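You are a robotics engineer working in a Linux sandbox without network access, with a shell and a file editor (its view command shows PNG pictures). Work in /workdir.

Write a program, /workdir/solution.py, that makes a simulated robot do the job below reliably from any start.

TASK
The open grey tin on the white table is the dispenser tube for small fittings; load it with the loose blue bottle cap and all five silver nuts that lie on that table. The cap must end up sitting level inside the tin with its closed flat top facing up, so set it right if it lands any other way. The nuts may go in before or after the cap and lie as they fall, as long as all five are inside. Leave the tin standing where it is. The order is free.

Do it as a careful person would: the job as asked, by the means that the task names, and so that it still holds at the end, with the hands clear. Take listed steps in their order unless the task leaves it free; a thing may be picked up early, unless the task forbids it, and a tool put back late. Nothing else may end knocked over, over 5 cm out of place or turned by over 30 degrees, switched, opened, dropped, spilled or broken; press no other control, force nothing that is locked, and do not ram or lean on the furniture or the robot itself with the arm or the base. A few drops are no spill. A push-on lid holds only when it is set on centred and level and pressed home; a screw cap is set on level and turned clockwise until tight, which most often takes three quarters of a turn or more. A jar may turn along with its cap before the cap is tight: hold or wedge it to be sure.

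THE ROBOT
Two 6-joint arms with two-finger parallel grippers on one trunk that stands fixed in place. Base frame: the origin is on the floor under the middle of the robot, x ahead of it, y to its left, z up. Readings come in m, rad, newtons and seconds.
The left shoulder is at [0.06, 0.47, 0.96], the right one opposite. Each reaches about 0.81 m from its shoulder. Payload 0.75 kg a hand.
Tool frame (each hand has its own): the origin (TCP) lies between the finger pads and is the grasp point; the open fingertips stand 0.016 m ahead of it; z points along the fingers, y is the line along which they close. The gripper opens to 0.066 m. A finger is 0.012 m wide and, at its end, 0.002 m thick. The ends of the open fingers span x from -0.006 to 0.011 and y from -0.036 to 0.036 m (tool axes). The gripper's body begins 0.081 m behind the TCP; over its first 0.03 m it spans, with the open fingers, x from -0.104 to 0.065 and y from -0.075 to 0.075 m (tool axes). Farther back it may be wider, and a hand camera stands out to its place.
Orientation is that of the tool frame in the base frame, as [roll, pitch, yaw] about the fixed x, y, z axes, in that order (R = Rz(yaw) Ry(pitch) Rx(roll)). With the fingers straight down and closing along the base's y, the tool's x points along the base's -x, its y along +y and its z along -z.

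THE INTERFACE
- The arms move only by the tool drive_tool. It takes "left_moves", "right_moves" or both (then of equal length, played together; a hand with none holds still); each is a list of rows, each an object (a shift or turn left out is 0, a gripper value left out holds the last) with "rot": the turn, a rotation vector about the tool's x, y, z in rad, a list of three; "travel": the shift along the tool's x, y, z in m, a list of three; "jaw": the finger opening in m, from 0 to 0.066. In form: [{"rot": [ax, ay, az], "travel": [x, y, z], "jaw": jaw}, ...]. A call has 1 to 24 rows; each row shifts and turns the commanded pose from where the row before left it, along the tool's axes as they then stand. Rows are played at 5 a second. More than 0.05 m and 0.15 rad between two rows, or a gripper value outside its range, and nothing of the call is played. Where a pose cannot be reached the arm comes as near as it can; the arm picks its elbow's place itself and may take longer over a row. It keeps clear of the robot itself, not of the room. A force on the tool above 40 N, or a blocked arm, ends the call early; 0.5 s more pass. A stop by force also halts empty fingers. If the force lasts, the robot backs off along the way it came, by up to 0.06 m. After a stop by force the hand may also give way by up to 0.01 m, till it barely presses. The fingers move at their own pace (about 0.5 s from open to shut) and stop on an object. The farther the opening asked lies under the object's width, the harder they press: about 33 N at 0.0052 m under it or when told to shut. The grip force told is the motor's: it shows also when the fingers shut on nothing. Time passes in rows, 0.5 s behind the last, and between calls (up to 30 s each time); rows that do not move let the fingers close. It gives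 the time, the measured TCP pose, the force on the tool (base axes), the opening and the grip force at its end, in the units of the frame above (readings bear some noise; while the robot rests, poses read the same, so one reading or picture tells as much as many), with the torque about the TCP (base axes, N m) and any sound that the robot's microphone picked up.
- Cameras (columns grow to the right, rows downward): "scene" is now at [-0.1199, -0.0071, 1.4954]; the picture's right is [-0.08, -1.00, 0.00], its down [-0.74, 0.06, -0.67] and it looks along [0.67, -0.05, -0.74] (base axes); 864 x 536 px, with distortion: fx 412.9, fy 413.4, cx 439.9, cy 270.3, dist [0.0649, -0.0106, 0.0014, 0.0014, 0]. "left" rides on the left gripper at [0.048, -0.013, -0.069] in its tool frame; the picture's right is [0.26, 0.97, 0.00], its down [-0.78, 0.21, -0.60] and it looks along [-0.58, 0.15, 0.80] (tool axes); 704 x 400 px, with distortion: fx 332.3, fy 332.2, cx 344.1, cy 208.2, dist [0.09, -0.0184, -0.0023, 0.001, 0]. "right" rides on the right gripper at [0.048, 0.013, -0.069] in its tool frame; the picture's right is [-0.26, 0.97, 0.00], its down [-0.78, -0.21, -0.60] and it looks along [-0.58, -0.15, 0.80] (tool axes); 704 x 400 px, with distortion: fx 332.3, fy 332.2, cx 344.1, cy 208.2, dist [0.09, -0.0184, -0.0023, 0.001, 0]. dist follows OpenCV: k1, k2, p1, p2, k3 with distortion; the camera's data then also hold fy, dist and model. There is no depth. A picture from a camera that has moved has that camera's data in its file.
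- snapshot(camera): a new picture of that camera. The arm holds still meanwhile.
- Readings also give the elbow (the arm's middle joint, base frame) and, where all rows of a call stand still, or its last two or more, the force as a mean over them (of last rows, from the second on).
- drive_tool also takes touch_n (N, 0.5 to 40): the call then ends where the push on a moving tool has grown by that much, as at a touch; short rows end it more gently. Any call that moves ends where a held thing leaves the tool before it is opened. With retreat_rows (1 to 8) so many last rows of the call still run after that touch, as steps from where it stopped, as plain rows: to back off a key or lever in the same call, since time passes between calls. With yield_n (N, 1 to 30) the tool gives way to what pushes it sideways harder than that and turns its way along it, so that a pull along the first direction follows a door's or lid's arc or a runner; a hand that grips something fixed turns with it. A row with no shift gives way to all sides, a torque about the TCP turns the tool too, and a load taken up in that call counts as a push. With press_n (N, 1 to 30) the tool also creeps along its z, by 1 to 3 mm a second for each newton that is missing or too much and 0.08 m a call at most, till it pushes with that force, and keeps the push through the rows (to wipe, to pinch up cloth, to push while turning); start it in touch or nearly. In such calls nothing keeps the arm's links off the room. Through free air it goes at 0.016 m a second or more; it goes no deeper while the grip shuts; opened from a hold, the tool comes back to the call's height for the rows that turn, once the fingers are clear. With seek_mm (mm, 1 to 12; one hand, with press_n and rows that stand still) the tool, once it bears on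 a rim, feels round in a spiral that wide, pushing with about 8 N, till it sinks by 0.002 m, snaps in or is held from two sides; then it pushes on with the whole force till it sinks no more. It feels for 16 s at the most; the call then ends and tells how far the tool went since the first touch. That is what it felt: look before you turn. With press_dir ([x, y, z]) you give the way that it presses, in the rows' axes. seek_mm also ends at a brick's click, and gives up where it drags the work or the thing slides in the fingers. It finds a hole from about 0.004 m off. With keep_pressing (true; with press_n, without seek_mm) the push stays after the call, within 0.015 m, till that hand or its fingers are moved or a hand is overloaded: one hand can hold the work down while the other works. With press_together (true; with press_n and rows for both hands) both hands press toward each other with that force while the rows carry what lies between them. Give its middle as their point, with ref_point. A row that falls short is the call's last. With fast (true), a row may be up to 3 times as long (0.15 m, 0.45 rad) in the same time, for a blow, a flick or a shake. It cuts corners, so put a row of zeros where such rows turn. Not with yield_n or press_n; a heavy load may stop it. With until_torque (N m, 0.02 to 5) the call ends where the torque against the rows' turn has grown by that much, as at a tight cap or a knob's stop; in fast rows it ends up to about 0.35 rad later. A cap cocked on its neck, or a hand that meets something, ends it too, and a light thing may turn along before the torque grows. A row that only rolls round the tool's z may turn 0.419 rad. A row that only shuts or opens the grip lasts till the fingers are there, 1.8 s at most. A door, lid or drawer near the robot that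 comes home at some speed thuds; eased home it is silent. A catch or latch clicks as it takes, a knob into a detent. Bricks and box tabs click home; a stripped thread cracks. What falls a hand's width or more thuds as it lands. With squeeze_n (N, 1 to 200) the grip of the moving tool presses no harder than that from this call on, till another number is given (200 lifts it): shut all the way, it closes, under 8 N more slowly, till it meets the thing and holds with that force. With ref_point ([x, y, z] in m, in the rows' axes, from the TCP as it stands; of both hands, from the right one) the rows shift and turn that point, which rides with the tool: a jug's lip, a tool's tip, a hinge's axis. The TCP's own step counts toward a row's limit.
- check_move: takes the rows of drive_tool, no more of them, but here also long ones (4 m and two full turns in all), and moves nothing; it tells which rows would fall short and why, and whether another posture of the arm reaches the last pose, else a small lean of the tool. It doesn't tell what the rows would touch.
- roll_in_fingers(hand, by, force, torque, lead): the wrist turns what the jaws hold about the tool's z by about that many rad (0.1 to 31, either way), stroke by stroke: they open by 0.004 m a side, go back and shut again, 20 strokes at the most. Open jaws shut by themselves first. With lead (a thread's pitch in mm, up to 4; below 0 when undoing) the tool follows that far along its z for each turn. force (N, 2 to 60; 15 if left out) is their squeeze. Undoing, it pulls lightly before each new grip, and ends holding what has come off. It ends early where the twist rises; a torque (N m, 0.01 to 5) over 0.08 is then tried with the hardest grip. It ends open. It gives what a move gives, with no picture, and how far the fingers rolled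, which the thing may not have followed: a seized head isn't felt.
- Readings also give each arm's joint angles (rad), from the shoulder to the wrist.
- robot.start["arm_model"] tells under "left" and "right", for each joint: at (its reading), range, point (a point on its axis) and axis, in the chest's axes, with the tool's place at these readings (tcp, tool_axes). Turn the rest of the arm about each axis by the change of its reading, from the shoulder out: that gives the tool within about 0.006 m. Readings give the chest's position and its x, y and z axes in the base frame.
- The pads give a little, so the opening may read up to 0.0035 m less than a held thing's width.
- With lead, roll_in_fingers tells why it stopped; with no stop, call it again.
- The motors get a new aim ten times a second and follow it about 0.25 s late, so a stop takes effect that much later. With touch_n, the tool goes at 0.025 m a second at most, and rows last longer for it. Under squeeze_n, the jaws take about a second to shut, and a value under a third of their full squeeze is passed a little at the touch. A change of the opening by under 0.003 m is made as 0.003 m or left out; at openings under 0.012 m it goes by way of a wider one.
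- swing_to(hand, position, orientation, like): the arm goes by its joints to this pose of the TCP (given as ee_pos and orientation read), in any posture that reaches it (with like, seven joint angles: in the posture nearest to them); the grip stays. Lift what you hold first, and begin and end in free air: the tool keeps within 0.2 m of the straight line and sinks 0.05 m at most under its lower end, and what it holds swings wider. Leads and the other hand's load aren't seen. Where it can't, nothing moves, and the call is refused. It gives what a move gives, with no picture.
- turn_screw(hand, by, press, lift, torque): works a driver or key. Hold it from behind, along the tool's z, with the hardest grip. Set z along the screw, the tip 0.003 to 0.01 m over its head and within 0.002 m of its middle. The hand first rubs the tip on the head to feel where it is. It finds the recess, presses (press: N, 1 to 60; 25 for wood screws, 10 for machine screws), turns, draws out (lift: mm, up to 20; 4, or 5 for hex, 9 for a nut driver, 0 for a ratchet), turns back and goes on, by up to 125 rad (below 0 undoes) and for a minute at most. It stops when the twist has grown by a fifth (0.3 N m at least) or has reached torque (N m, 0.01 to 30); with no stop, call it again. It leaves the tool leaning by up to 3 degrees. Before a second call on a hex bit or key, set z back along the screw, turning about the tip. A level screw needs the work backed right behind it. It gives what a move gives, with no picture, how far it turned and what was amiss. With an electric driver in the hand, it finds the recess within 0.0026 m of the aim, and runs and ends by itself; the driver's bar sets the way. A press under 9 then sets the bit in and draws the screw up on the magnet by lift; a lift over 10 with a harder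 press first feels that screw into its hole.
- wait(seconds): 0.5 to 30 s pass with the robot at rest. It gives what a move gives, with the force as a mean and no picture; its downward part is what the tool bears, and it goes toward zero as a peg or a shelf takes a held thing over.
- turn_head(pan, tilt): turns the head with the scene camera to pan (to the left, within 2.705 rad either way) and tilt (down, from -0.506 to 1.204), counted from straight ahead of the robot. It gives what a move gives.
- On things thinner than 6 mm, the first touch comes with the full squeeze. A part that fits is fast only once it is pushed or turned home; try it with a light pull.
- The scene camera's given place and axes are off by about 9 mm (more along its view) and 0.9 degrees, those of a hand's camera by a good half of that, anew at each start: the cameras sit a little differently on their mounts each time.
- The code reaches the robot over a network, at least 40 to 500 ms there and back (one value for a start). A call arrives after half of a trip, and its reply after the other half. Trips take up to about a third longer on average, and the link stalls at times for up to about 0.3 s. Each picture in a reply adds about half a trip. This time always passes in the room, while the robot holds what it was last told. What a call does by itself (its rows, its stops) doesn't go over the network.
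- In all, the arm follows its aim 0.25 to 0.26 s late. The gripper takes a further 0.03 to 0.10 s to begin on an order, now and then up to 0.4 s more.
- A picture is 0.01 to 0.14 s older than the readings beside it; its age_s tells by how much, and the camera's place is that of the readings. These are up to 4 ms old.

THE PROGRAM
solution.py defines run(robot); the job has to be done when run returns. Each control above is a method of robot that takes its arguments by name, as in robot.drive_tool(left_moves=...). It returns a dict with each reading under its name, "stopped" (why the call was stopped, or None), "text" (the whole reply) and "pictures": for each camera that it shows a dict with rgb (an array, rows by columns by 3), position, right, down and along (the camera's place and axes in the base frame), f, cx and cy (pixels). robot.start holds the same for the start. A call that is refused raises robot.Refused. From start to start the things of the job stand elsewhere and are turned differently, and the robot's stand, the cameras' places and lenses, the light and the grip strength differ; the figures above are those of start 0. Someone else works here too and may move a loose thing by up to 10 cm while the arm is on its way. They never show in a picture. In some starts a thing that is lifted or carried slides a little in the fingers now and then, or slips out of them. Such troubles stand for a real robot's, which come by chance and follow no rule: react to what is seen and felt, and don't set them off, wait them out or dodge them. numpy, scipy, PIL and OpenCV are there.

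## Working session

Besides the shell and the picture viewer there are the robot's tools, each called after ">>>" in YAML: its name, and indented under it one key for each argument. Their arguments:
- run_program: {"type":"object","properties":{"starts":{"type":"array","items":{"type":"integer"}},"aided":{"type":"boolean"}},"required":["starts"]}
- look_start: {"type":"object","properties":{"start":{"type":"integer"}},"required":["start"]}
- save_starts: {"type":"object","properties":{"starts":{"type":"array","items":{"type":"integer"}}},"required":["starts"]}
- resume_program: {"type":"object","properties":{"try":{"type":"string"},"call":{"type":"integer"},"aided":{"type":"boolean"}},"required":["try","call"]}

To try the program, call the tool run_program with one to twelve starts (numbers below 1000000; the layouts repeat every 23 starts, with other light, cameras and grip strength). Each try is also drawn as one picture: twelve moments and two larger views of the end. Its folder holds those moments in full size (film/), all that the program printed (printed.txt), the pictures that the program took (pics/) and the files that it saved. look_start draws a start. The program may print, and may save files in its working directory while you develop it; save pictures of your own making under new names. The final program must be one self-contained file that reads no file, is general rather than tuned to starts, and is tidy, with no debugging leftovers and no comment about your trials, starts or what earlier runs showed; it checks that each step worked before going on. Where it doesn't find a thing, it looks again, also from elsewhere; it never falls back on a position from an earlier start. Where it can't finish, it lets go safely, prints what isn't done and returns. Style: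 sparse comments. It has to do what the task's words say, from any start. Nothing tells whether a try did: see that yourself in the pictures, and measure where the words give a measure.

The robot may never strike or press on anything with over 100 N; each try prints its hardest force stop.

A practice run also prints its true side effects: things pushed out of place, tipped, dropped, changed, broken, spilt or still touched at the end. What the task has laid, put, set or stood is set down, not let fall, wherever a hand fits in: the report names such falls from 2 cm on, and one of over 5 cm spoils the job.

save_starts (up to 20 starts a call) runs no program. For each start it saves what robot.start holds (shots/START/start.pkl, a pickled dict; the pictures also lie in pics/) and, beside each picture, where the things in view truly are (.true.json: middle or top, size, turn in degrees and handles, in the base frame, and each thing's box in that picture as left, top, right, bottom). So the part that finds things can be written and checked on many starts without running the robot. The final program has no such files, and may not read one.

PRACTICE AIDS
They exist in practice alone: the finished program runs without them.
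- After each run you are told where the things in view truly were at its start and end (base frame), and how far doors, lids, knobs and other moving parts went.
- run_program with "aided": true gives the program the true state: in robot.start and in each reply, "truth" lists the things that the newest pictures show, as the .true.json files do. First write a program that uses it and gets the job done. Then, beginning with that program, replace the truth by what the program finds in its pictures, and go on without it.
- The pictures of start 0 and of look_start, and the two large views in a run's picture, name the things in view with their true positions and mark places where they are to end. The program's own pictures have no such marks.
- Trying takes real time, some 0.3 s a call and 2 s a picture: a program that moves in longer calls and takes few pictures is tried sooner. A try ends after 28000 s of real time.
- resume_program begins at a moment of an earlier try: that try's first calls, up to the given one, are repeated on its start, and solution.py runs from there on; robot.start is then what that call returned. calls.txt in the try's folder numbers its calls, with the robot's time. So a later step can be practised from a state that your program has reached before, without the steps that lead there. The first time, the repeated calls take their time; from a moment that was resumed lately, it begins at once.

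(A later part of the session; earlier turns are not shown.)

```bash
cd /workdir; mkdir -p dev; python3 -c "
import json,pickle
import numpy as np, cv2
names=set()
for i in range(40):
    s=pickle.load(open(f'shots/{i}/start.pkl','rb'))
    T={}
    for c in ['scene','left','right']:
        for o in json.load(open(f'shots/{i}/pics/000_{c}.true.json'))['things']:
            names.add(o['name'])
            if 'centre' in o: T[(o['name'],tuple(o['centre']))]=o
    caps=[(o['centre'],o['size'],o['tilt']) for o in T.values() if o['name']=='cap']
    tins=[(o['centre'],o['size']) for o in T.values() if o['name']=='spares tin']
    nuts=[(o['centre'][:2]) for o in T.values() if o['name']=='nut']
    print(i,caps,tins,nuts, set((tuple(o['size']),o['tilt'],o['centre'][2]) for o in T.values() if o['name']=='nut'))
print(names)
for k in range(0,24,6):
    ims=[cv2.imread(f'shots/{i}/pics/000_scene.png') for i in range(k,k+6)]
    cv2.imwrite(f'dev/m{k}.png',np.vstack([np.hstack(ims[j:j+2]) for j in (0,2,4)]))
"
```

```text
0 [([0.53, 0.09, 0.933], [0.047, 0.047, 0.026], 0)] [([0.404, -0.036, 0.96], [0.096, 0.096, 0.08])] [[0.366, 0.164], [0.586, -0.17], [0.334, -0.141], [0.532, 0.16], [0.577, -0.205]] {((0.019, 0.016, 0.008), 0, 0.924)}
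1 [([0.44, 0.106, 0.933], [0.047, 0.047, 0.026], 0)] [([0.378, -0.012, 0.96], [0.096, 0.096, 0.08])] [[0.318, 0.112], [0.554, -0.137], [0.423, -0.225], [0.348, 0.191], [0.416, -0.28]] {((0.019, 0.016, 0.008), 0, 0.924)}
2 [([0.54, 0.136, 0.933], [0.047, 0.047, 0.026], 0)] [([0.416, 0.072, 0.96], [0.096, 0.096, 0.08])] [[0.41, -0.01], [0.579, -0.159], [0.524, -0.219], [0.48, 0.315], [0.46, -0.315]] {((0.019, 0.016, 0.008), 0, 0.924)}
3 [([0.49, 0.166, 0.933], [0.047, 0.047, 0.026], 0)] [([0.382, 0.015, 0.96], [0.096, 0.096, 0.08])] [[0.431, 0.116], [0.541, -0.076], [0.417, -0.117], [0.398, 0.193], [0.514, -0.202]] {((0.019, 0.016, 0.008), 0, 0.924)}
4 [([0.49, 0.035, 0.933], [0.047, 0.047, 0.026], 0)] [([0.359, -0.109, 0.96], [0.096, 0.096, 0.08])] [[0.372, 0.122], [0.529, -0.19], [0.401, -0.241], [0.341, -0.012], [0.563, -0.336]] {((0.019, 0.016, 0.008), 0, 0.924)}
5 [([0.54, 0.154, 0.933], [0.047, 0.047, 0.026], 0)] [([0.439, 0.038, 0.96], [0.096, 0.096, 0.08])] [[0.546, 0.202], [0.601, -0.133], [0.484, -0.051], [0.499, 0.201], [0.553, -0.211]] {((0.019, 0.016, 0.008), 0, 0.924)}
6 [([0.49, 0.104, 0.933], [0.047, 0.047, 0.026], 0)] [([0.451, -0.012, 0.96], [0.096, 0.096, 0.08])] [[0.351, -0.033], [0.584, -0.114], [0.383, -0.177], [0.47, 0.219], [0.512, -0.263]] {((0.019, 0.016, 0.008), 0, 0.924)}
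7 [([0.44, 0.039, 0.933], [0.047, 0.047, 0.026], 0)] [([0.358, -0.113, 0.96], [0.096, 0.096, 0.08])] [[0.381, 0.043], [0.442, -0.161], [0.33, -0.284], [0.389, -0.021], [0.501, -0.304]] {((0.019, 0.016, 0.008), 0, 0.924)}
8 [([0.49, 0.1, 0.933], [0.047, 0.047, 0.026], 0)] [([0.443, -0.028, 0.96], [0.096, 0.096, 0.08])] [[0.446, 0.154], [0.362, -0.149], [0.337, -0.045], [0.387, 0.159], [0.37, -0.222]] {((0.019, 0.016, 0.008), 0, 0.924)}
9 [([0.44, 0.121, 0.933], [0.047, 0.047, 0.026], 0)] [([0.345, 0.001, 0.96], [0.096, 0.096, 0.08])] [[0.32, 0.094], [0.48, -0.171], [0.359, -0.116], [0.497, 0.164], [0.401, -0.261]] {((0.019, 0.016, 0.008), 0, 0.924)}
10 [([0.44, 0.039, 0.933], [0.047, 0.047, 0.026], 0)] [([0.4, -0.128, 0.96], [0.096, 0.096, 0.08])] [[0.362, -0.018], [0.305, -0.16], [0.352, -0.235], [0.293, 0.0], [0.335, -0.282]] {((0.019, 0.016, 0.008), 0, 0.924)}
11 [([0.44, 0.204, 0.933], [0.047, 0.047, 0.026], 0)] [([0.408, 0.095, 0.96], [0.096, 0.096, 0.08])] [[0.308, 0.265], [0.458, -0.18], [0.425, -0.101], [0.374, 0.334], [0.366, -0.156]] {((0.019, 0.016, 0.008), 0, 0.924)}
12 [([0.44, 0.096, 0.933], [0.047, 0.047, 0.026], 0)] [([0.399, -0.03, 0.96], [0.096, 0.096, 0.08])] [[0.381, 0.093], [0.474, -0.281], [0.353, -0.131], [0.312, 0.274], [0.347, -0.313]] {((0.019, 0.016, 0.008), 0, 0.924)}
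13 [([0.44, 0.197, 0.933], [0.047, 0.047, 0.026], 0)] [([0.361, 0.035, 0.96], [0.096, 0.096, 0.08])] [[0.426, 0.276], [0.488, -0.123], [0.31, -0.074], [0.346, 0.171], [0.4, -0.097]] {((0.019, 0.016, 0.008), 0, 0.924)}
14 [([0.49, 0.221, 0.933], [0.047, 0.047, 0.026], 0)] [([0.436, 0.051, 0.96], [0.096, 0.096, 0.08])] [[0.349, 0.205], [0.421, -0.087], [0.39, -0.053], [0.368, 0.239], [0.349, -0.001]] {((0.019, 0.016, 0.008), 0, 0.924)}
15 [([0.49, 0.164, 0.933], [0.047, 0.047, 0.026], 0)] [([0.456, 0.014, 0.96], [0.096, 0.096, 0.08])] [[0.343, 0.029], [0.578, -0.133], [0.361, -0.053], [0.38, 0.262], [0.428, -0.21]] {((0.019, 0.016, 0.008), 0, 0.924)}
16 [([0.54, 0.121, 0.933], [0.047, 0.047, 0.026], 0)] [([0.518, 0.003, 0.96], [0.096, 0.096, 0.08])] [[0.42, 0.055], [0.651, -0.214], [0.492, -0.254], [0.441, 0.274], [0.414, -0.264]] {((0.019, 0.016, 0.008), 0, 0.924)}
17 [([0.54, 0.147, 0.933], [0.047, 0.047, 0.026], 0)] [([0.478, 0.015, 0.96], [0.096, 0.096, 0.08])] [[0.385, 0.009], [0.539, -0.204], [0.438, -0.165], [0.513, 0.313], [0.459, -0.109]] {((0.019, 0.016, 0.008), 0, 0.924)}
18 [([0.44, 0.258, 0.933], [0.047, 0.047, 0.026], 0)] [([0.321, 0.129, 0.96], [0.096, 0.096, 0.08])] [[0.467, 0.199], [0.296, -0.016], [0.441, 0.048], [0.294, 0.228], [0.451, -0.138]] {((0.019, 0.016, 0.008), 0, 0.924)}
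19 [([0.44, 0.167, 0.933], [0.047, 0.047, 0.026], 0)] [([0.35, 0.013, 0.96], [0.096, 0.096, 0.08])] [[0.317, 0.213], [0.46, -0.175], [0.379, -0.136], [0.379, 0.185], [0.441, -0.123]] {((0.019, 0.016, 0.008), 0, 0.924)}
20 [([0.54, 0.125, 0.933], [0.047, 0.047, 0.026], 0)] [([0.465, -0.044, 0.96], [0.096, 0.096, 0.08])] [[0.518, 0.211], [0.489, -0.206], [0.402, -0.201], [0.399, 0.249], [0.424, -0.142]] {((0.019, 0.016, 0.008), 0, 0.924)}
21 [([0.49, 0.215, 0.933], [0.047, 0.047, 0.026], 0)] [([0.45, 0.03, 0.96], [0.096, 0.096, 0.08])] [[0.388, 0.126], [0.534, -0.181], [0.337, -0.094], [0.524, 0.265], [0.361, -0.188]] {((0.019, 0.016, 0.008), 0, 0.924)}
22 [([0.511, 0.14, 0.933], [0.047, 0.047, 0.026], 0)] [([0.384, -0.007, 0.96], [0.096, 0.096, 0.08])] [[0.374, 0.209], [0.581, -0.15], [0.519, -0.081], [0.418, 0.158], [0.362, -0.199]] {((0.019, 0.016, 0.008), 0, 0.924)}
23 [([0.53, 0.09, 0.933], [0.047, 0.047, 0.026], 0)] [([0.404, -0.036, 0.96], [0.096, 0.096, 0.08])] [[0.366, 0.164], [0.586, -0.17], [0.334, -0.141], [0.532, 0.16], [0.577, -0.205]] {((0.019, 0.016, 0.008), 0, 0.924)}
24 [([0.44, 0.106, 0.933], [0.047, 0.047, 0.026], 0)] [([0.378, -0.012, 0.96], [0.096, 0.096, 0.08])] [[0.318, 0.112], [0.554, -0.137], [0.423, -0.225], [0.348, 0.191], [0.416, -0.28]] {((0.019, 0.016, 0.008), 0, 0.924)}
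25 [([0.54, 0.136, 0.933], [0.047, 0.047, 0.026], 0)] [([0.416, 0.072, 0.96], [0.096, 0.096, 0.08])] [[0.41, -0.01], [0.579, -0.159], [0.524, -0.219], [0.48, 0.315], [0.46, -0.315]] {((0.019, 0.016, 0.008), 0, 0.924)}
26 [([0.49, 0.166, 0.933], [0.047, 0.047, 0.026], 0)] [([0.382, 0.015, 0.96], [0.096, 0.096, 0.08])] [[0.431, 0.116], [0.541, -0.076], [0.417, -0.117], [0.398, 0.193], [0.514, -0.202]] {((0.019, 0.016, 0.008), 0, 0.924)}
27 [([0.49, 0.035, 0.933], [0.047, 0.047, 0.026], 0)] [([0.359, -0.109, 0.96], [0.096, 0.096, 0.08])] [[0.372, 0.122], [0.529, -0.19], [0.401, -0.241], [0.341, -0.012], [0.563, -0.336]] {((0.019, 0.016, 0.008), 0, 0.924)}
28 [([0.54, 0.154, 0.933], [0.047, 0.047, 0.026], 0)] [([0.439, 0.038, 0.96], [0.096, 0.096, 0.08])] [[0.546, 0.202], [0.601, -0.133], [0.484, -0.051], [0.499, 0.201], [0.553, -0.211]] {((0.019, 0.016, 0.008), 0, 0.924)}
29 [([0.49, 0.104, 0.933], [0.047, 0.047, 0.026], 0)] [([0.451, -0.012, 0.96], [0.096, 0.096, 0.08])] [[0.351, -0.033], [0.584, -0.114], [0.383, -0.177], [0.47, 0.219], [0.512, -0.263]] {((0.019, 0.016, 0.008), 0, 0.924)}
30 [([0.44, 0.039, 0.933], [0.047, 0.047, 0.026], 0)] [([0.358, -0.113, 0.96], [0.096, 0.096, 0.08])] [[0.381, 0.043], [0.442, -0.161], [0.33, -0.284], [0.389, -0.021], [0.501, -0.304]] {((0.019, 0.016, 0.008), 0, 0.924)}
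31 [([0.49, 0.1, 0.933], [0.047, 0.047, 0.026], 0)] [([0.443, -0.028, 0.96], [0.096, 0.096, 0.08])] [[0.446, 0.154], [0.362, -0.149], [0.337, -0.045], [0.387, 0.159], [0.37, -0.222]] {((0.019, 0.016, 0.008), 0, 0.924)}
32 [([0.44, 0.121, 0.933], [0.047, 0.047, 0.026], 0)] [([0.345, 0.001, 0.96], [0.096, 0.096, 0.08])] [[0.32, 0.094], [0.48, -0.171], [0.359, -0.116], [0.497, 0.164], [0.401, -0.261]] {((0.019, 0.016, 0.008), 0, 0.924)}
33 [([0.44, 0.039, 0.933], [0.047, 0.047, 0.026], 0)] [([0.4, -0.128, 0.96], [0.096, 0.096, 0.08])] [[0.362, -0.018], [0.305, -0.16], [0.352, -0.235], [0.293, 0.0], [0.335, -0.282]] {((0.019, 0.016, 0.008), 0, 0.924)}
34 [([0.44, 0.204, 0.933], [0.047, 0.047, 0.026], 0)] [([0.408, 0.095, 0.96], [0.096, 0.096, 0.08])] [[0.308, 0.265], [0.458, -0.18], [0.425, -0.101], [0.374, 0.334], [0.366, -0.156]] {((0.019, 0.016, 0.008), 0, 0.924)}
35 [([0.44, 0.096, 0.933], [0.047, 0.047, 0.026], 0)] [([0.399, -0.03, 0.96], [0.096, 0.096, 0.08])] [[0.381, 0.093], [0.474, -0.281], [0.353, -0.131], [0.312, 0.274], [0.347, -0.313]] {((0.019, 0.016, 0.008), 0, 0.924)}
36 [([0.44, 0.197, 0.933], [0.047, 0.047, 0.026], 0)] [([0.361, 0.035, 0.96], [0.096, 0.096, 0.08])] [[0.426, 0.276], [0.488, -0.123], [0.31, -0.074], [0.346, 0.171], [0.4, -0.097]] {((0.019, 0.016, 0.008), 0, 0.924)}
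37 [([0.49, 0.221, 0.933], [0.047, 0.047, 0.026], 0)] [([0.436, 0.051, 0.96], [0.096, 0.096, 0.08])] [[0.349, 0.205], [0.421, -0.087], [0.39, -0.053], [0.368, 0.239], [0.349, -0.001]] {((0.019, 0.016, 0.008), 0, 0.924)}
38 [([0.49, 0.164, 0.933], [0.047, 0.047, 0.026], 0)] [([0.456, 0.014, 0.96], [0.096, 0.096, 0.08])] [[0.343, 0.029], [0.578, -0.133], [0.361, -0.053], [0.38, 0.262], [0.428, -0.21]] {((0.019, 0.016, 0.008), 0, 0.924)}
39 [([0.54, 0.121, 0.933], [0.047, 0.047, 0.026], 0)] [([0.518, 0.003, 0.96], [0.096, 0.096, 0.08])] [[0.42, 0.055], [0.651, -0.214], [0.492, -0.254], [0.441, 0.274], [0.414, -0.264]] {((0.019, 0.016, 0.008), 0, 0.924)}
{'square adapter plate', 'cap', 'nut', 'front dock lock pin', 'front dock contact block', 'spares tin', 'tin'}
```

View /workdir/dev/m0.png

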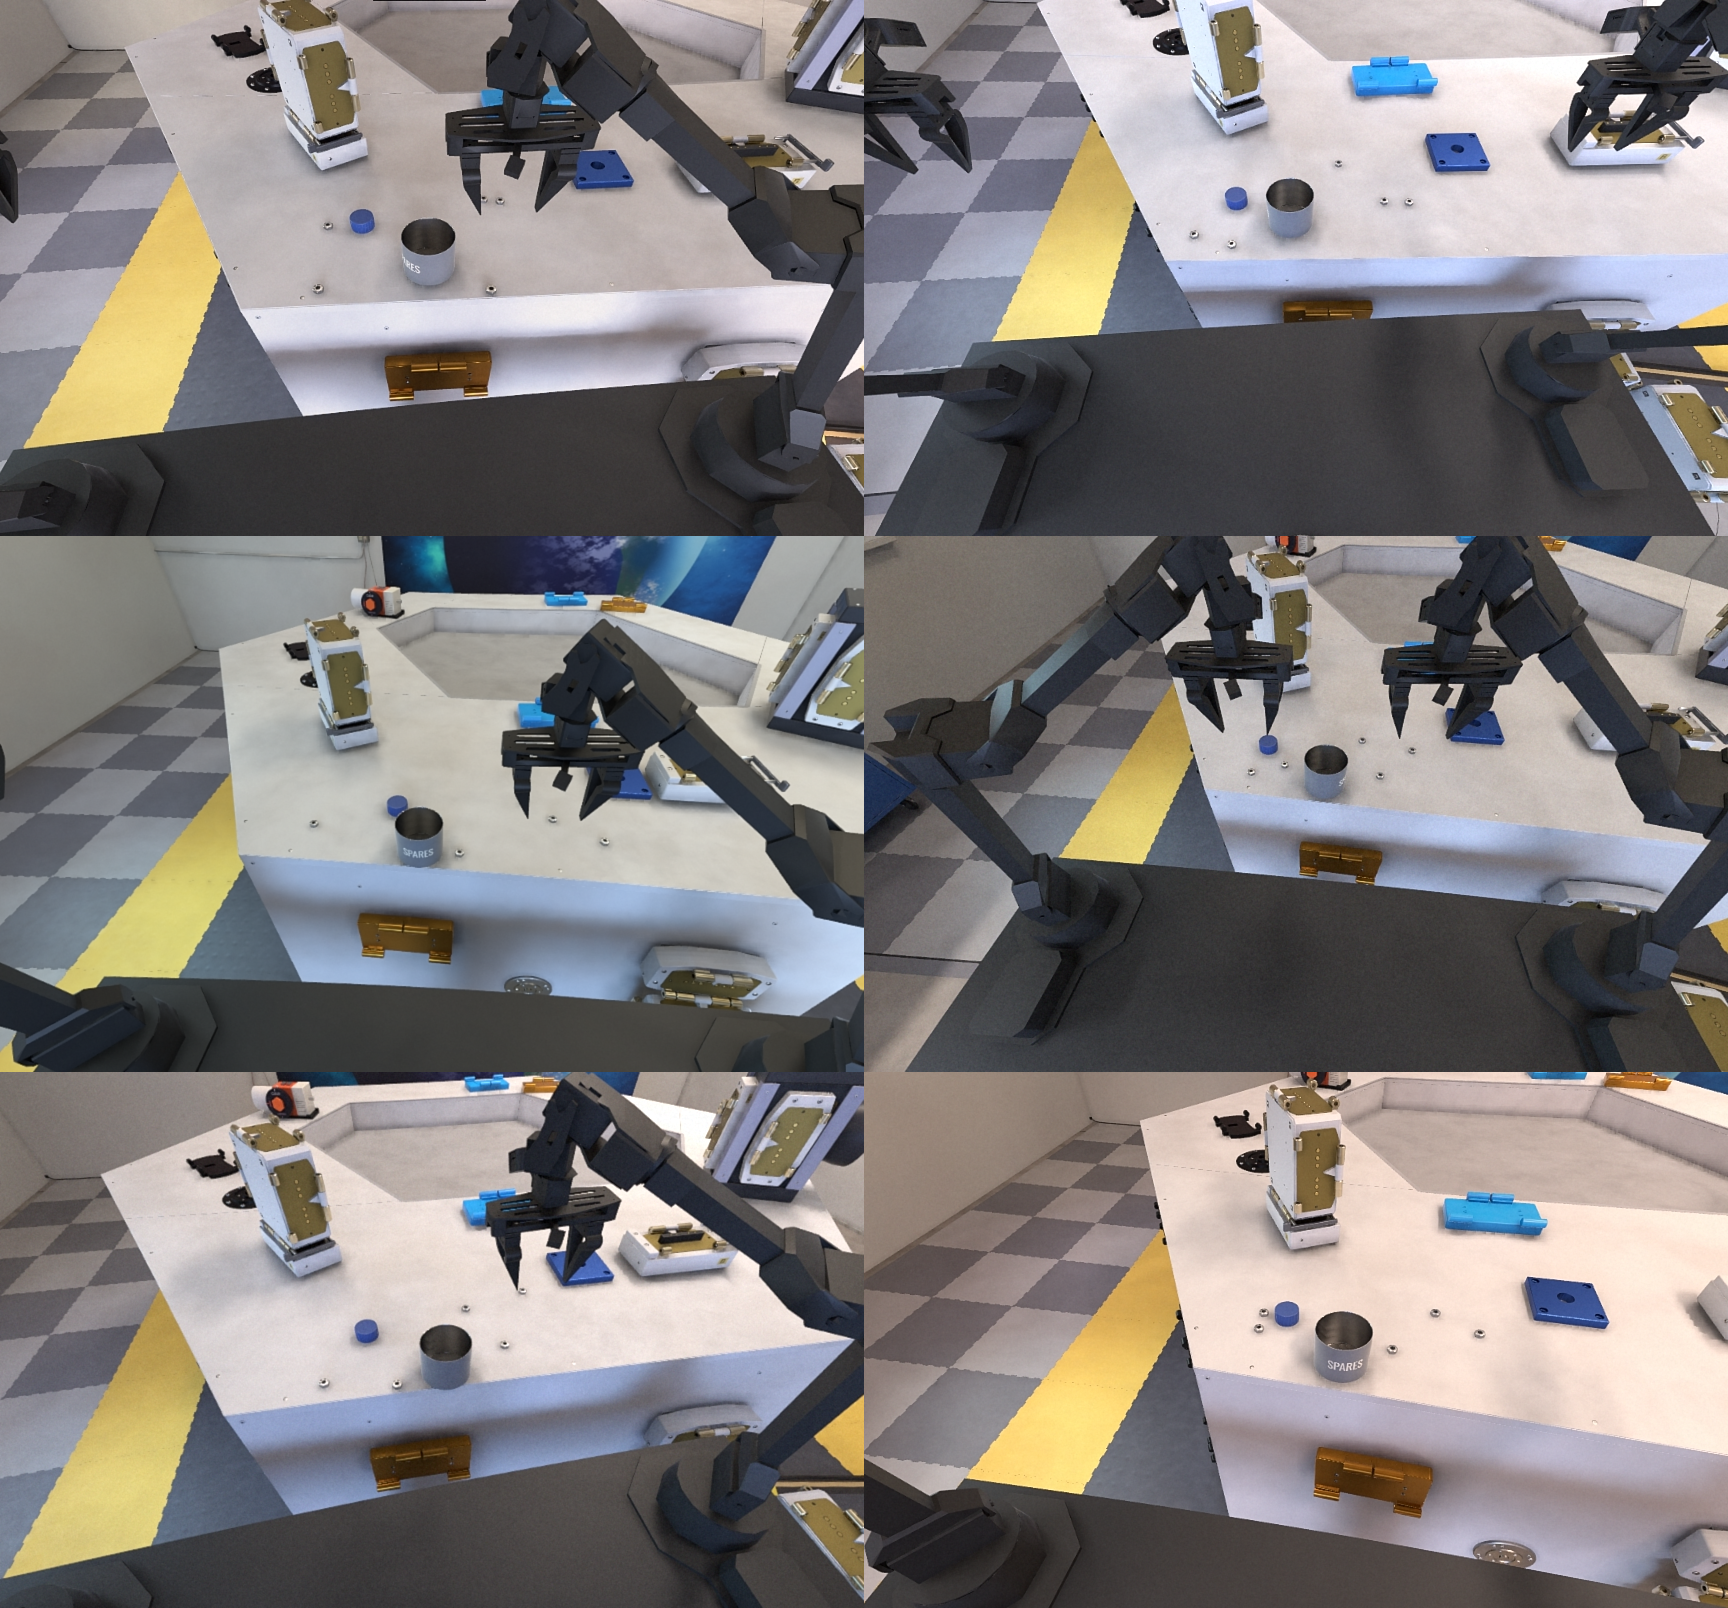

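```bash
cd /workdir; python3 -c "
import json,pickle
import numpy as np, cv2
tiles=[]
for i in range(40):
    for c in ['left','right']:
        im=cv2.imread(f'shots/{i}/pics/000_{c}.png')
        for o in json.load(open(f'shots/{i}/pics/000_{c}.true.json'))['things']:
            if o['name'] in('cap','spares tin') and 'box' in o:
                b=o['box']; cx,cy=(b[0]+b[2])//2,(b[1]+b[3])//2
                r=75 if o['name']!='cap' else 40
                t=cv2.getRectSubPix(im,(2*r,2*r),(cx,cy))
                tiles.append(cv2.resize(t,(240,240),interpolation=cv2.INTER_CUBIC))
print(len(tiles))
tiles=tiles[:35]
cv2.imwrite('dev/z.png',np.vstack([np.hstack(tiles[j:j+7]) for j in range(0,35,7)]))
"
```

```text
68
```

View /workdir/dev/z.png

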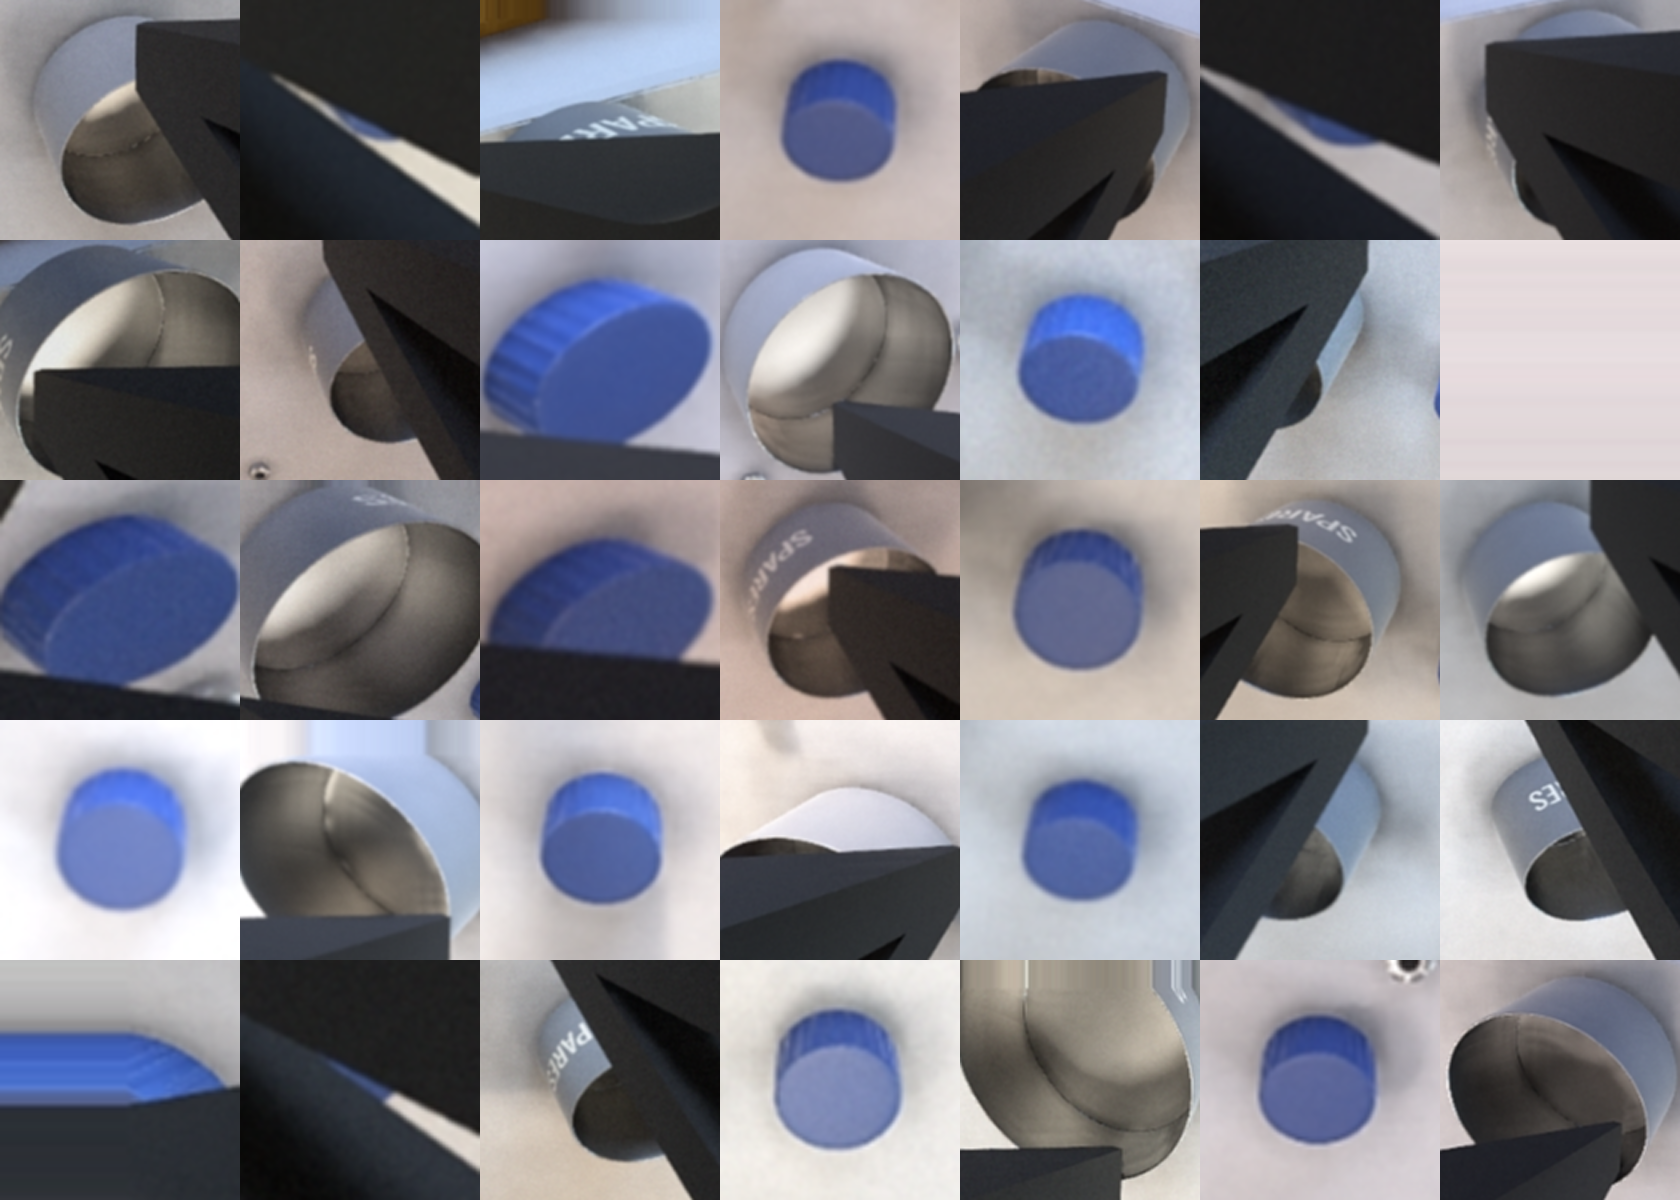

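```bash
cd /workdir; cat > solution.py <<'EOF'
import numpy as np, pickle, time, os
from scipy.spatial.transform import Rotation as Rot

def pose(r, h):
    return np.array(r[h+'_ee_pos']), Rot.from_euler('xyz', r[h+'_orientation']).as_matrix()

def down(yaw):
    return Rot.from_euler('z', yaw).as_matrix() @ np.diag([-1., 1, -1])

def rows(p0, R0, p1, R1, jaw=None, step=0.04):
    rv = Rot.from_matrix(R0.T @ R1).as_rotvec()
    n = max(1, int(np.ceil(max(np.linalg.norm(p1-p0)/step, np.linalg.norm(rv)/0.14))))
    out = []; R = R0
    for i in range(n):
        d = dict(rot=list(rv/n), travel=list(R.T @ (p1-p0)/n))
        if jaw is not None: d['jaw'] = jaw
        out.append(d); R = R @ Rot.from_rotvec(rv/n).as_matrix()
    return out

def run(robot):
    print(os.getcwd(), os.listdir('.'), [a for a in dir(robot) if not a.startswith('_')])
    log = [robot.start]
    r = robot.start
    h = 'right'
    def go(p, R, jaw=None, **k):
        nonlocal r
        p0, R0 = pose(r, h)
        t = time.time()
        r = robot.drive_tool(**{h+'_moves': rows(p0, R0, np.array(p), R, jaw)}, **k)
        p1, R1 = pose(r, h)
        print('go', p, '->', p1, 'err', np.round((p1-p)*1000, 1), np.round(np.degrees(Rot.from_matrix(R1 @ R.T).as_rotvec()), 2), r['stopped'], list(r['pictures']), round(time.time()-t, 2), r['time'], r[h+'_ft_force'])
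        log.append(r)
    go([0.35, -0.2, 1.15], down(0))
    print(r['text']); print({k: v for k, v in r.items() if k not in ('text', 'pictures')})
    for i in range(3):
        r = robot.drive_tool(right_moves=[dict(travel=[0, 0, 0])])
        print('zero', r[h+'_ee_pos'], r['time'])
    go([0.35, -0.2, 1.05], down(0))
    go([0.35, -0.2, 1.05], down(0))
    go([0.35, -0.2, 1.05], down(0))
    r = robot.snapshot(camera='scene'); print(r['text'], list(r)); log.append(r)
    r = robot.wait(seconds=0.5); print(r['text'])
    go([0.45, -0.2, 1.05], down(np.pi/2), 0.047)
    go([0.45, -0.25, 0.98], down(0), 0.0)
    c = robot.check_move(right_moves=[dict(travel=[-0.5, 0.3, 0])]); print(c)
    pickle.dump(log, open('log.pkl', 'wb'))
EOF
```

```text
(no output)
```

>>> run_program:
  starts: [0]
  aided: true

```text
start 0: the program ran to its end; ended at 17 s after 12 calls; force stops 0; side effects: none; picture: runs/003_start0/film.png
truly, at the start (base frame, m): cap middle [0.53, 0.09, 0.933], turned -90.0 degrees; nut middle [0.366, 0.164, 0.924], turned 54.0 degrees; spares tin middle [0.404, -0.036, 0.96], turned -149.0 degrees; nut middle [0.586, -0.17, 0.924], turned 18.0 degrees; nut middle [0.334, -0.141, 0.924], turned 179.0 degrees; nut middle [0.532, 0.16, 0.924], turned -70.0 degrees; nut middle [0.577, -0.205, 0.924], turned -99.0 degrees
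truly, at the end (base frame, m): cap middle [0.53, 0.09, 0.933], turned -90.0 degrees; nut middle [0.366, 0.164, 0.924], turned 54.0 degrees; spares tin middle [0.404, -0.036, 0.96], turned -149.0 degrees; nut middle [0.586, -0.17, 0.924], turned 18.0 degrees; nut middle [0.334, -0.141, 0.924], turned 179.0 degrees; nut middle [0.532, 0.16, 0.924], turned -70.0 degrees; nut middle [0.577, -0.205, 0.924], turned -99.0 degrees; square adapter plate middle [0.663, -0.447, 0.929], turned -92.0 degrees
, 0.4699, 1.1836]
left_orientation: [3.139, -0.005, -3.14]
left_ft_force: [-0.5, -0.9, -1.8]
left_mean force: [-0.93, -0.25, -1.49]
left_moment: [0.01, -0.18, 0.01]
left_grip_width: 0.0661
left_grip_force: 0.0
left_joint angles: [0.002, -0.307, 0.0, 1.468, -0.002, 1.986, 0.002]
left_elbow: [0.0257, 0.4699, 1.2641]
right_ee_pos: [0.3501, -0.2006, 1.0488]
right_orientation: [3.136, 0.002, 3.14]
right_ft_force: [6.2, 6.3, 0.0]
right_mean force: [6.49, 6.38, -0.97]
right_moment: [0.21, -0.09, 0.0]
right_grip_width: 0.0661
right_grip_force: 0.0
right_joint angles: [0.747, 0.119, 0.0, 1.459, 0.003, 1.559, 0.749]
right_elbow: [0.1289, -0.4061, 1.2508]
chest position: [-0.0001, 0.0003, 0.96]
chest axes: [[1.0, 0.0, 0.0], [0.0, 1.0, 0.0], [0.0, 0.0, 1.0]]
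head pan, tilt: [-0.082, 0.838]
go [0.45, -0.2, 1.05] -> [ 0.4457 -0.2015  1.0611] err [-4.3 -1.5 11.1] [ 0.68 -1.13 -0.42] None [] 2.61 13.3 [-16.5, -10.9, -9.7]
go [0.45, -0.25, 0.98] -> [ 0.453  -0.2478  0.9686] err [  3.    2.2 -11.4] [-0.91  1.48  1.02] None [] 3.32 16.5 [17.4, 9.1, 2.1]
{'stopped': None, 'text': 'right hand would fall short: row 1 (row 1: the arm is stretched; short by 0.47 m and 0.0 rad; no clear posture reaches the last pose from here)', 'right hand would fall short': 'row 1 (row 1: the arm is stretched; short by 0.47 m and 0.0 rad; no clear posture reaches the last pose from here)', 'truth': [{'name': 'cap', 'centre': [0.53, 0.09, 0.933], 'size': [0.047, 0.047, 0.026], 'yaw': -90.0, 'tilt': 0, 'foot_top_z': [0.92, 0.946]}, {'name': 'nut', 'centre': [0.366, 0.164, 0.924], 'size': [0.019, 0.016, 0.008], 'yaw': 54.0, 'tilt': 0, 'foot_top_z': [0.92, 0.928]}, {'name': 'spares tin', 'centre': [0.404, -0.036, 0.96], 'size': [0.096, 0.096, 0.08], 'yaw': -149.0, 'tilt': 0, 'foot_top_z': [0.92, 1.0]}, {'name': 'nut', 'centre': [0.586, -0.17, 0.924], 'size': [0.019, 0.016, 0.008], 'yaw': 18.0, 'tilt': 0, 'foot_top_z': [0.92, 0.928]}, {'name': 'nut', 'centre': [0.334, -0.141, 0.924], 'size': [0.019, 0.016, 0.008], 'yaw': 179.0, 'tilt': 0, 'foot_top_z': [0.92, 0.928]}, {'name': 'nut', 'centre': [0.532, 0.16, 0.924], 'size': [0.019, 0.016, 0.008], 'yaw': -70.0, 'tilt': 0, 'foot_top_z': [0.92, 0.928]}, {'name': 'nut', 'centre': [0.577, -0.205, 0.924], 'size': [0.019, 0.016, 0.008], 'yaw': -99.0, 'tilt': 0, 'foot_top_z': [0.92, 0.928]}, {'name': 'square adapter plate', 'centre': [0.663, -0.447, 0.929], 'size': [0.124, 0.124, 0.018], 'yaw': -92.0, 'tilt': 0, 'foot_top_z': [0.92, 0.938]}], 'pictures': {}}
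```

```bash
cd /workdir; ls -R runs | head -40; cat runs/003_start0/calls.txt | cut -c1-200; cut -c1-400 runs/003_start0/printed.txt | grep -v -E '^(left_|chest|head)' | head -60
```

```text
runs:
003_start0

runs/003_start0:
calls.txt
film
film.png
log.pkl
pics
printed.txt
solution.py

runs/003_start0/film:
00_0s.png
01_0s.png
02_6s.png
03_6s.png
04_6s.png
05_9s.png
06_9s.png
07_17s.png
08_17s.png
09_17s.png
10_17s.png
11_17s.png

runs/003_start0/pics:
000_left.json
000_left.png
000_right.json
000_right.png
000_scene.json
000_scene.png
009_scene.json
009_scene.png
1 1.5 s drive_tool
2 2.6 s drive_tool
3 3.6 s drive_tool
4 4.6 s drive_tool
5 6.1 s drive_tool
6 7.1 s drive_tool
7 8.2 s drive_tool
8 8.5 s snapshot
9 10.0 s wait
10 13.3 s drive_tool
11 16.5 s drive_tool
12 16.8 s check_move
/workdir/runs/003_start0 ['.link', 'solution.py', 'printed.txt', 'pics'] ['Refused', 'start']
go [0.35, -0.2, 1.15] -> [ 0.3496 -0.1988  1.1439] err [-0.4  1.2 -6.1] [-0.78  1.09 -0.08] None [] 2.13 1.5 [14.8, 14.2, 11.7]
time: 1.5
right_ee_pos: [0.3496, -0.1988, 1.1439]
right_orientation: [-3.128, -0.019, 3.14]
right_ft_force: [14.8, 14.2, 11.7]
right_moment: [-0.31, 0.26, -0.07]
right_grip_width: 0.0661
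right_grip_force: 0.1
right_joint angles: [0.75, 0.206, 0.0, 1.019, 0.003, 1.941, 0.754]
right_elbow: [0.1469, -0.389, 1.2419]
right joints allow a turn about the tool's z of: [2.269, -3.665]
{'stopped': None, 'time': 1.5, 'left_ee_pos': [0.3004, 0.4699, 1.1834], 'left_orientation': [3.139, -0.005, -3.14], 'left_ft_force': [-1.8, 0.0, -2.7], 'left_moment': [0.01, -0.28, 0.03], 'left_grip_width': 0.0661, 'left_grip_force': 0.2, 'left_joint angles': [0.002, -0.307, 0.0, 1.47, -0.002, 1.984, 0.002], 'left_elbow': [0.0257, 0.4699, 1.2641], 'right_ee_pos': [0.3496, -0.1988, 1.1439], 'right_
zero [0.3502, -0.1993, 1.144] 2.6
zero [0.3502, -0.1994, 1.1441] 3.6
zero [0.3502, -0.1995, 1.1441] 4.6
go [0.35, -0.2, 1.05] -> [ 0.3526 -0.1978  1.0496] err [ 2.6  2.2 -0.4] [-0.09  0.29  0.21] None [] 1.06 6.1 [12.9, 13.0, 5.2]
go [0.35, -0.2, 1.05] -> [ 0.3503 -0.2003  1.0486] err [ 0.3 -0.3 -1.4] [ 0.26 -0.11  0.21] None [] 1.67 7.1 [13.7, 11.9, 5.6]
go [0.35, -0.2, 1.05] -> [ 0.3502 -0.2004  1.0485] err [ 0.2 -0.4 -1.5] [ 0.32 -0.11 -0.09] None [] 0.94 8.2 [6.9, 6.5, -0.8]
taken ['stopped', 'text', 'taken', 'truth', 'pictures']
time: 10.0
right_ee_pos: [0.3501, -0.2006, 1.0488]
right_orientation: [3.136, 0.002, 3.14]
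right_ft_force: [6.2, 6.3, 0.0]
right_mean force: [6.49, 6.38, -0.97]
right_moment: [0.21, -0.09, 0.0]
right_grip_width: 0.0661
right_grip_force: 0.0
right_joint angles: [0.747, 0.119, 0.0, 1.459, 0.003, 1.559, 0.749]
right_elbow: [0.1289, -0.4061, 1.2508]
go [0.45, -0.2, 1.05] -> [ 0.4457 -0.2015  1.0611] err [-4.3 -1.5 11.1] [ 0.68 -1.13 -0.42] None [] 2.61 13.3 [-16.5, -10.9, -9.7]
go [0.45, -0.25, 0.98] -> [ 0.453  -0.2478  0.9686] err [  3.    2.2 -11.4] [-0.91  1.48  1.02] None [] 3.32 16.5 [17.4, 9.1, 2.1]
{'stopped': None, 'text': 'right hand would fall short: row 1 (row 1: the arm is stretched; short by 0.47 m and 0.0 rad; no clear posture reaches the last pose from here)', 'right hand would fall short': 'row 1 (row 1: the arm is stretched; short by 0.47 m and 0.0 rad; no clear posture reaches the last pose from here)', 'truth': [{'name': 'cap', 'centre': [0.53, 0.09, 0.933], 'size': [0.047, 0.047
```

View /workdir/runs/003_start0/film.png

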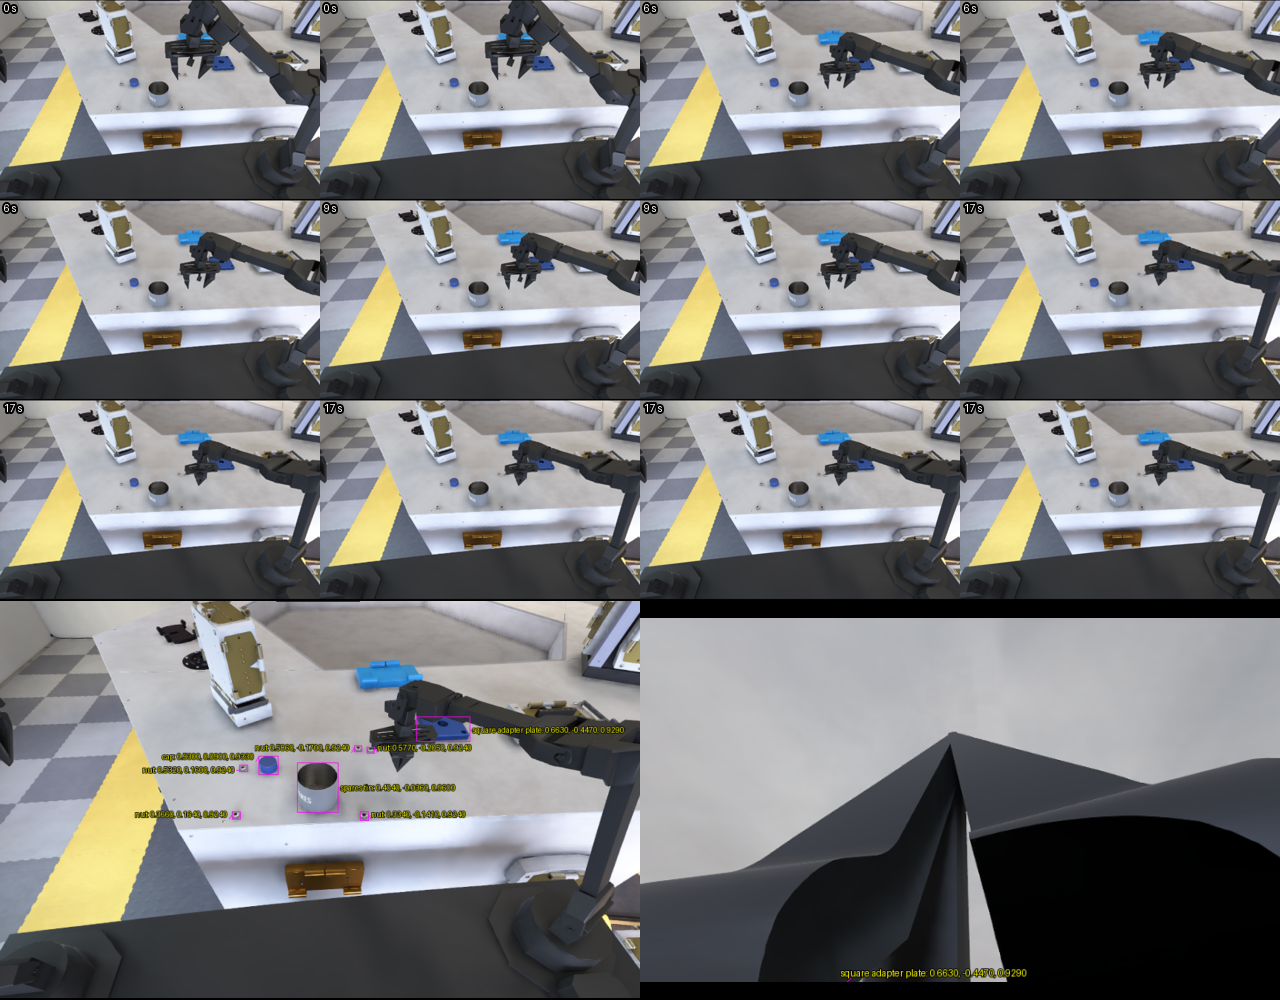

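```bash
cd /workdir; cat > solution.py <<'EOF'
import numpy as np, pickle, time, os
from scipy.spatial.transform import Rotation as Rot

def pose(r, h):
    return np.array(r[h+'_ee_pos']), Rot.from_euler('xyz', r[h+'_orientation']).as_matrix()

def down(yaw):
    return Rot.from_euler('z', yaw).as_matrix() @ np.diag([-1., 1, -1])

def rows(p0, R0, p1, R1, jaw=None, step=0.04):
    rv = Rot.from_matrix(R0.T @ R1).as_rotvec()
    n = max(1, int(np.ceil(max(np.linalg.norm(p1-p0)/step, np.linalg.norm(rv)/0.14))))
    out = []; R = R0
    for i in range(n):
        d = dict(rot=list(rv/n), travel=list(R.T @ (p1-p0)/n))
        if jaw is not None: d['jaw'] = jaw
        out.append(d); R = R @ Rot.from_rotvec(rv/n).as_matrix()
    return out

def run(robot):
    log = []
    r = robot.start
    h = 'right'
    def go(p, R, jaw=None, n=2, **k):
        nonlocal r
        for i in range(n):
            p0, R0 = pose(r, h)
            r = robot.drive_tool(**{h+'_moves': rows(p0, R0, np.array(p), R, jaw)}, **k)
            p1, R1 = pose(r, h)
        print('go', np.round(p,3), 'err', np.round((p1-p)*1000, 1), np.round(np.degrees(Rot.from_matrix(R1 @ R.T).as_rotvec()), 2), r['stopped'], r[h+'_grip_width'])
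    def snap(c):
        s = robot.snapshot(camera=c); log.append((c, r, s))
    cam = r['pictures']['scene']['position']
    p = np.array([0.2, 0.03, 1.33])
    v = p - cam; v[1] = 0; v /= np.linalg.norm(v)
    z = np.array([0, 1., 0])
    go([0.26, -0.13, 1.25], down(0), n=1)
    x = -v; R = np.c_[x, np.cross(z, x), z]
    y = -v; R2 = np.c_[np.cross(y, z), y, z]
    if R2[2,0] < 0: R2 = R2 @ np.diag([-1,-1,1.])
    go(p, R)
    r = robot.turn_head(pan=0.0, tilt=0.5)
    for jaw in (0.066, 0.047, 0.03, 0.016, 0.0):
        go(p, R, jaw, n=1); snap('scene'); snap('right')
    go(p, R2, 0.047); snap('scene')
    pickle.dump(log, open('log.pkl', 'wb'))
EOF
```

```text
(no output)
```

>>> run_program:
  starts: [0]

```text
start 0: the program ran to its end; ended at 23 s after 22 calls; force stops 0; side effects: none; picture: runs/004_start0/film.png
truly, at the start (base frame, m): cap middle [0.53, 0.09, 0.933], turned -90.0 degrees; nut middle [0.366, 0.164, 0.924], turned 54.0 degrees; spares tin middle [0.404, -0.036, 0.96], turned -149.0 degrees; nut middle [0.586, -0.17, 0.924], turned 18.0 degrees; nut middle [0.334, -0.141, 0.924], turned 179.0 degrees; nut middle [0.532, 0.16, 0.924], turned -70.0 degrees; nut middle [0.577, -0.205, 0.924], turned -99.0 degrees
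truly, at the end (base frame, m): cap middle [0.53, 0.09, 0.933], turned -90.0 degrees; nut middle [0.366, 0.164, 0.924], turned 54.0 degrees; spares tin middle [0.404, -0.036, 0.96], turned -149.0 degrees; nut middle [0.586, -0.17, 0.924], turned 18.0 degrees; nut middle [0.334, -0.141, 0.924], turned 179.0 degrees; nut middle [0.532, 0.16, 0.924], turned -70.0 degrees; nut middle [0.577, -0.205, 0.924], turned -99.0 degrees
go [ 0.26 -0.13  1.25] err [ -1.2  -1.  -48.1] [-0.02  0.06  0.15] None 0.0661
go [0.2  0.03 1.33] err [ 1.8  2.1 -3.1] [-0.37  0.28 -0.02] None 0.0661
go [0.2  0.03 1.33] err [0.2 0.  0.5] [ 0.09 -0.13  0.04] None 0.0661
go [0.2  0.03 1.33] err [-0.2 -0.2  0. ] [-0.01 -0.35  0.1 ] None 0.047
go [0.2  0.03 1.33] err [-0.6 -0.4 -0.3] [ 0.09 -0.07  0.04] None 0.0301
go [0.2  0.03 1.33] err [-1.5 -0.3 -0.2] [ 0.09  0.28 -0.14] None 0.016
go [0.2  0.03 1.33] err [ 0.  -1.3 -1.8] [-0.47  0.16 -0.25] None 0.0
go [0.2  0.03 1.33] err [-1.1 -2.5  3.2] [0.5  0.26 0.15] None 0.0473
```

```bash
cd /workdir; cat > dev/util.py <<'EOF'
import numpy as np, cv2, pickle, json
from scipy.spatial.transform import Rotation as Rot
def pose(r, h):
    return np.array(r[h+'_ee_pos']), Rot.from_euler('xyz', r[h+'_orientation']).as_matrix()
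def proj(pic, P):
    R=np.array([pic['right'],pic['down'],pic['along']]); 
    u,_,vt=np.linalg.svd(R); R=u@vt
    K=np.array([[pic['f'],0,pic['cx']],[0,pic['fy'],pic['cy']],[0,0,1]])
    Q=(np.atleast_2d(P)-pic['position'])@R.T
    return cv2.projectPoints(Q,np.zeros(3),np.zeros(3),K,np.array(pic['dist']))[0].reshape(-1,2)
def montage(ims, n, name, scale=1):
    ims=list(ims)
    while len(ims)%n: ims.append(np.zeros_like(ims[0]))
    m=np.vstack([np.hstack(ims[j:j+n]) for j in range(0,len(ims),n)])
    if scale!=1: m=cv2.resize(m,None,fx=scale,fy=scale,interpolation=cv2.INTER_AREA if scale<1 else cv2.INTER_CUBIC)
    cv2.imwrite(name,m[...,::-1])
EOF
cd dev; python3 -c "
from util import *
L=pickle.load(open('../runs/004_start0/log.pkl','rb'))
ims=[]
for k in (2,8,10):
    c,r,s=L[k]; pic=s['pictures'][c]; p,R=pose(r,'right')
    a=np.arange(-0.12,0.04,0.00025); b=np.arange(-0.08,0.08,0.00025)
    A,B=np.meshgrid(a,b)
    ax=R[:,1] if k<10 else R[:,0]
    P=p+A.reshape(-1,1)*R[:,2]+B.reshape(-1,1)*ax
    uv=proj(pic,P).reshape(*A.shape,2).astype(np.float32)
    im=cv2.remap(pic['rgb'],uv[...,0],uv[...,1],cv2.INTER_CUBIC)
    im=(255*(im/255.)**0.6).astype(np.uint8)
    for i in range(0,640,40):
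        im[i,::4]=(255,0,0); im[::4,i]=(255,0,0)
    ims.append(im)
montage(ims,3,'z.png')
montage([(255*(L[k][2]['pictures']['right']['rgb']/255.)**0.6).astype(np.uint8) for k in (1,3,5,7)],2,'z2.png')
"
```

```text
(no output)
```

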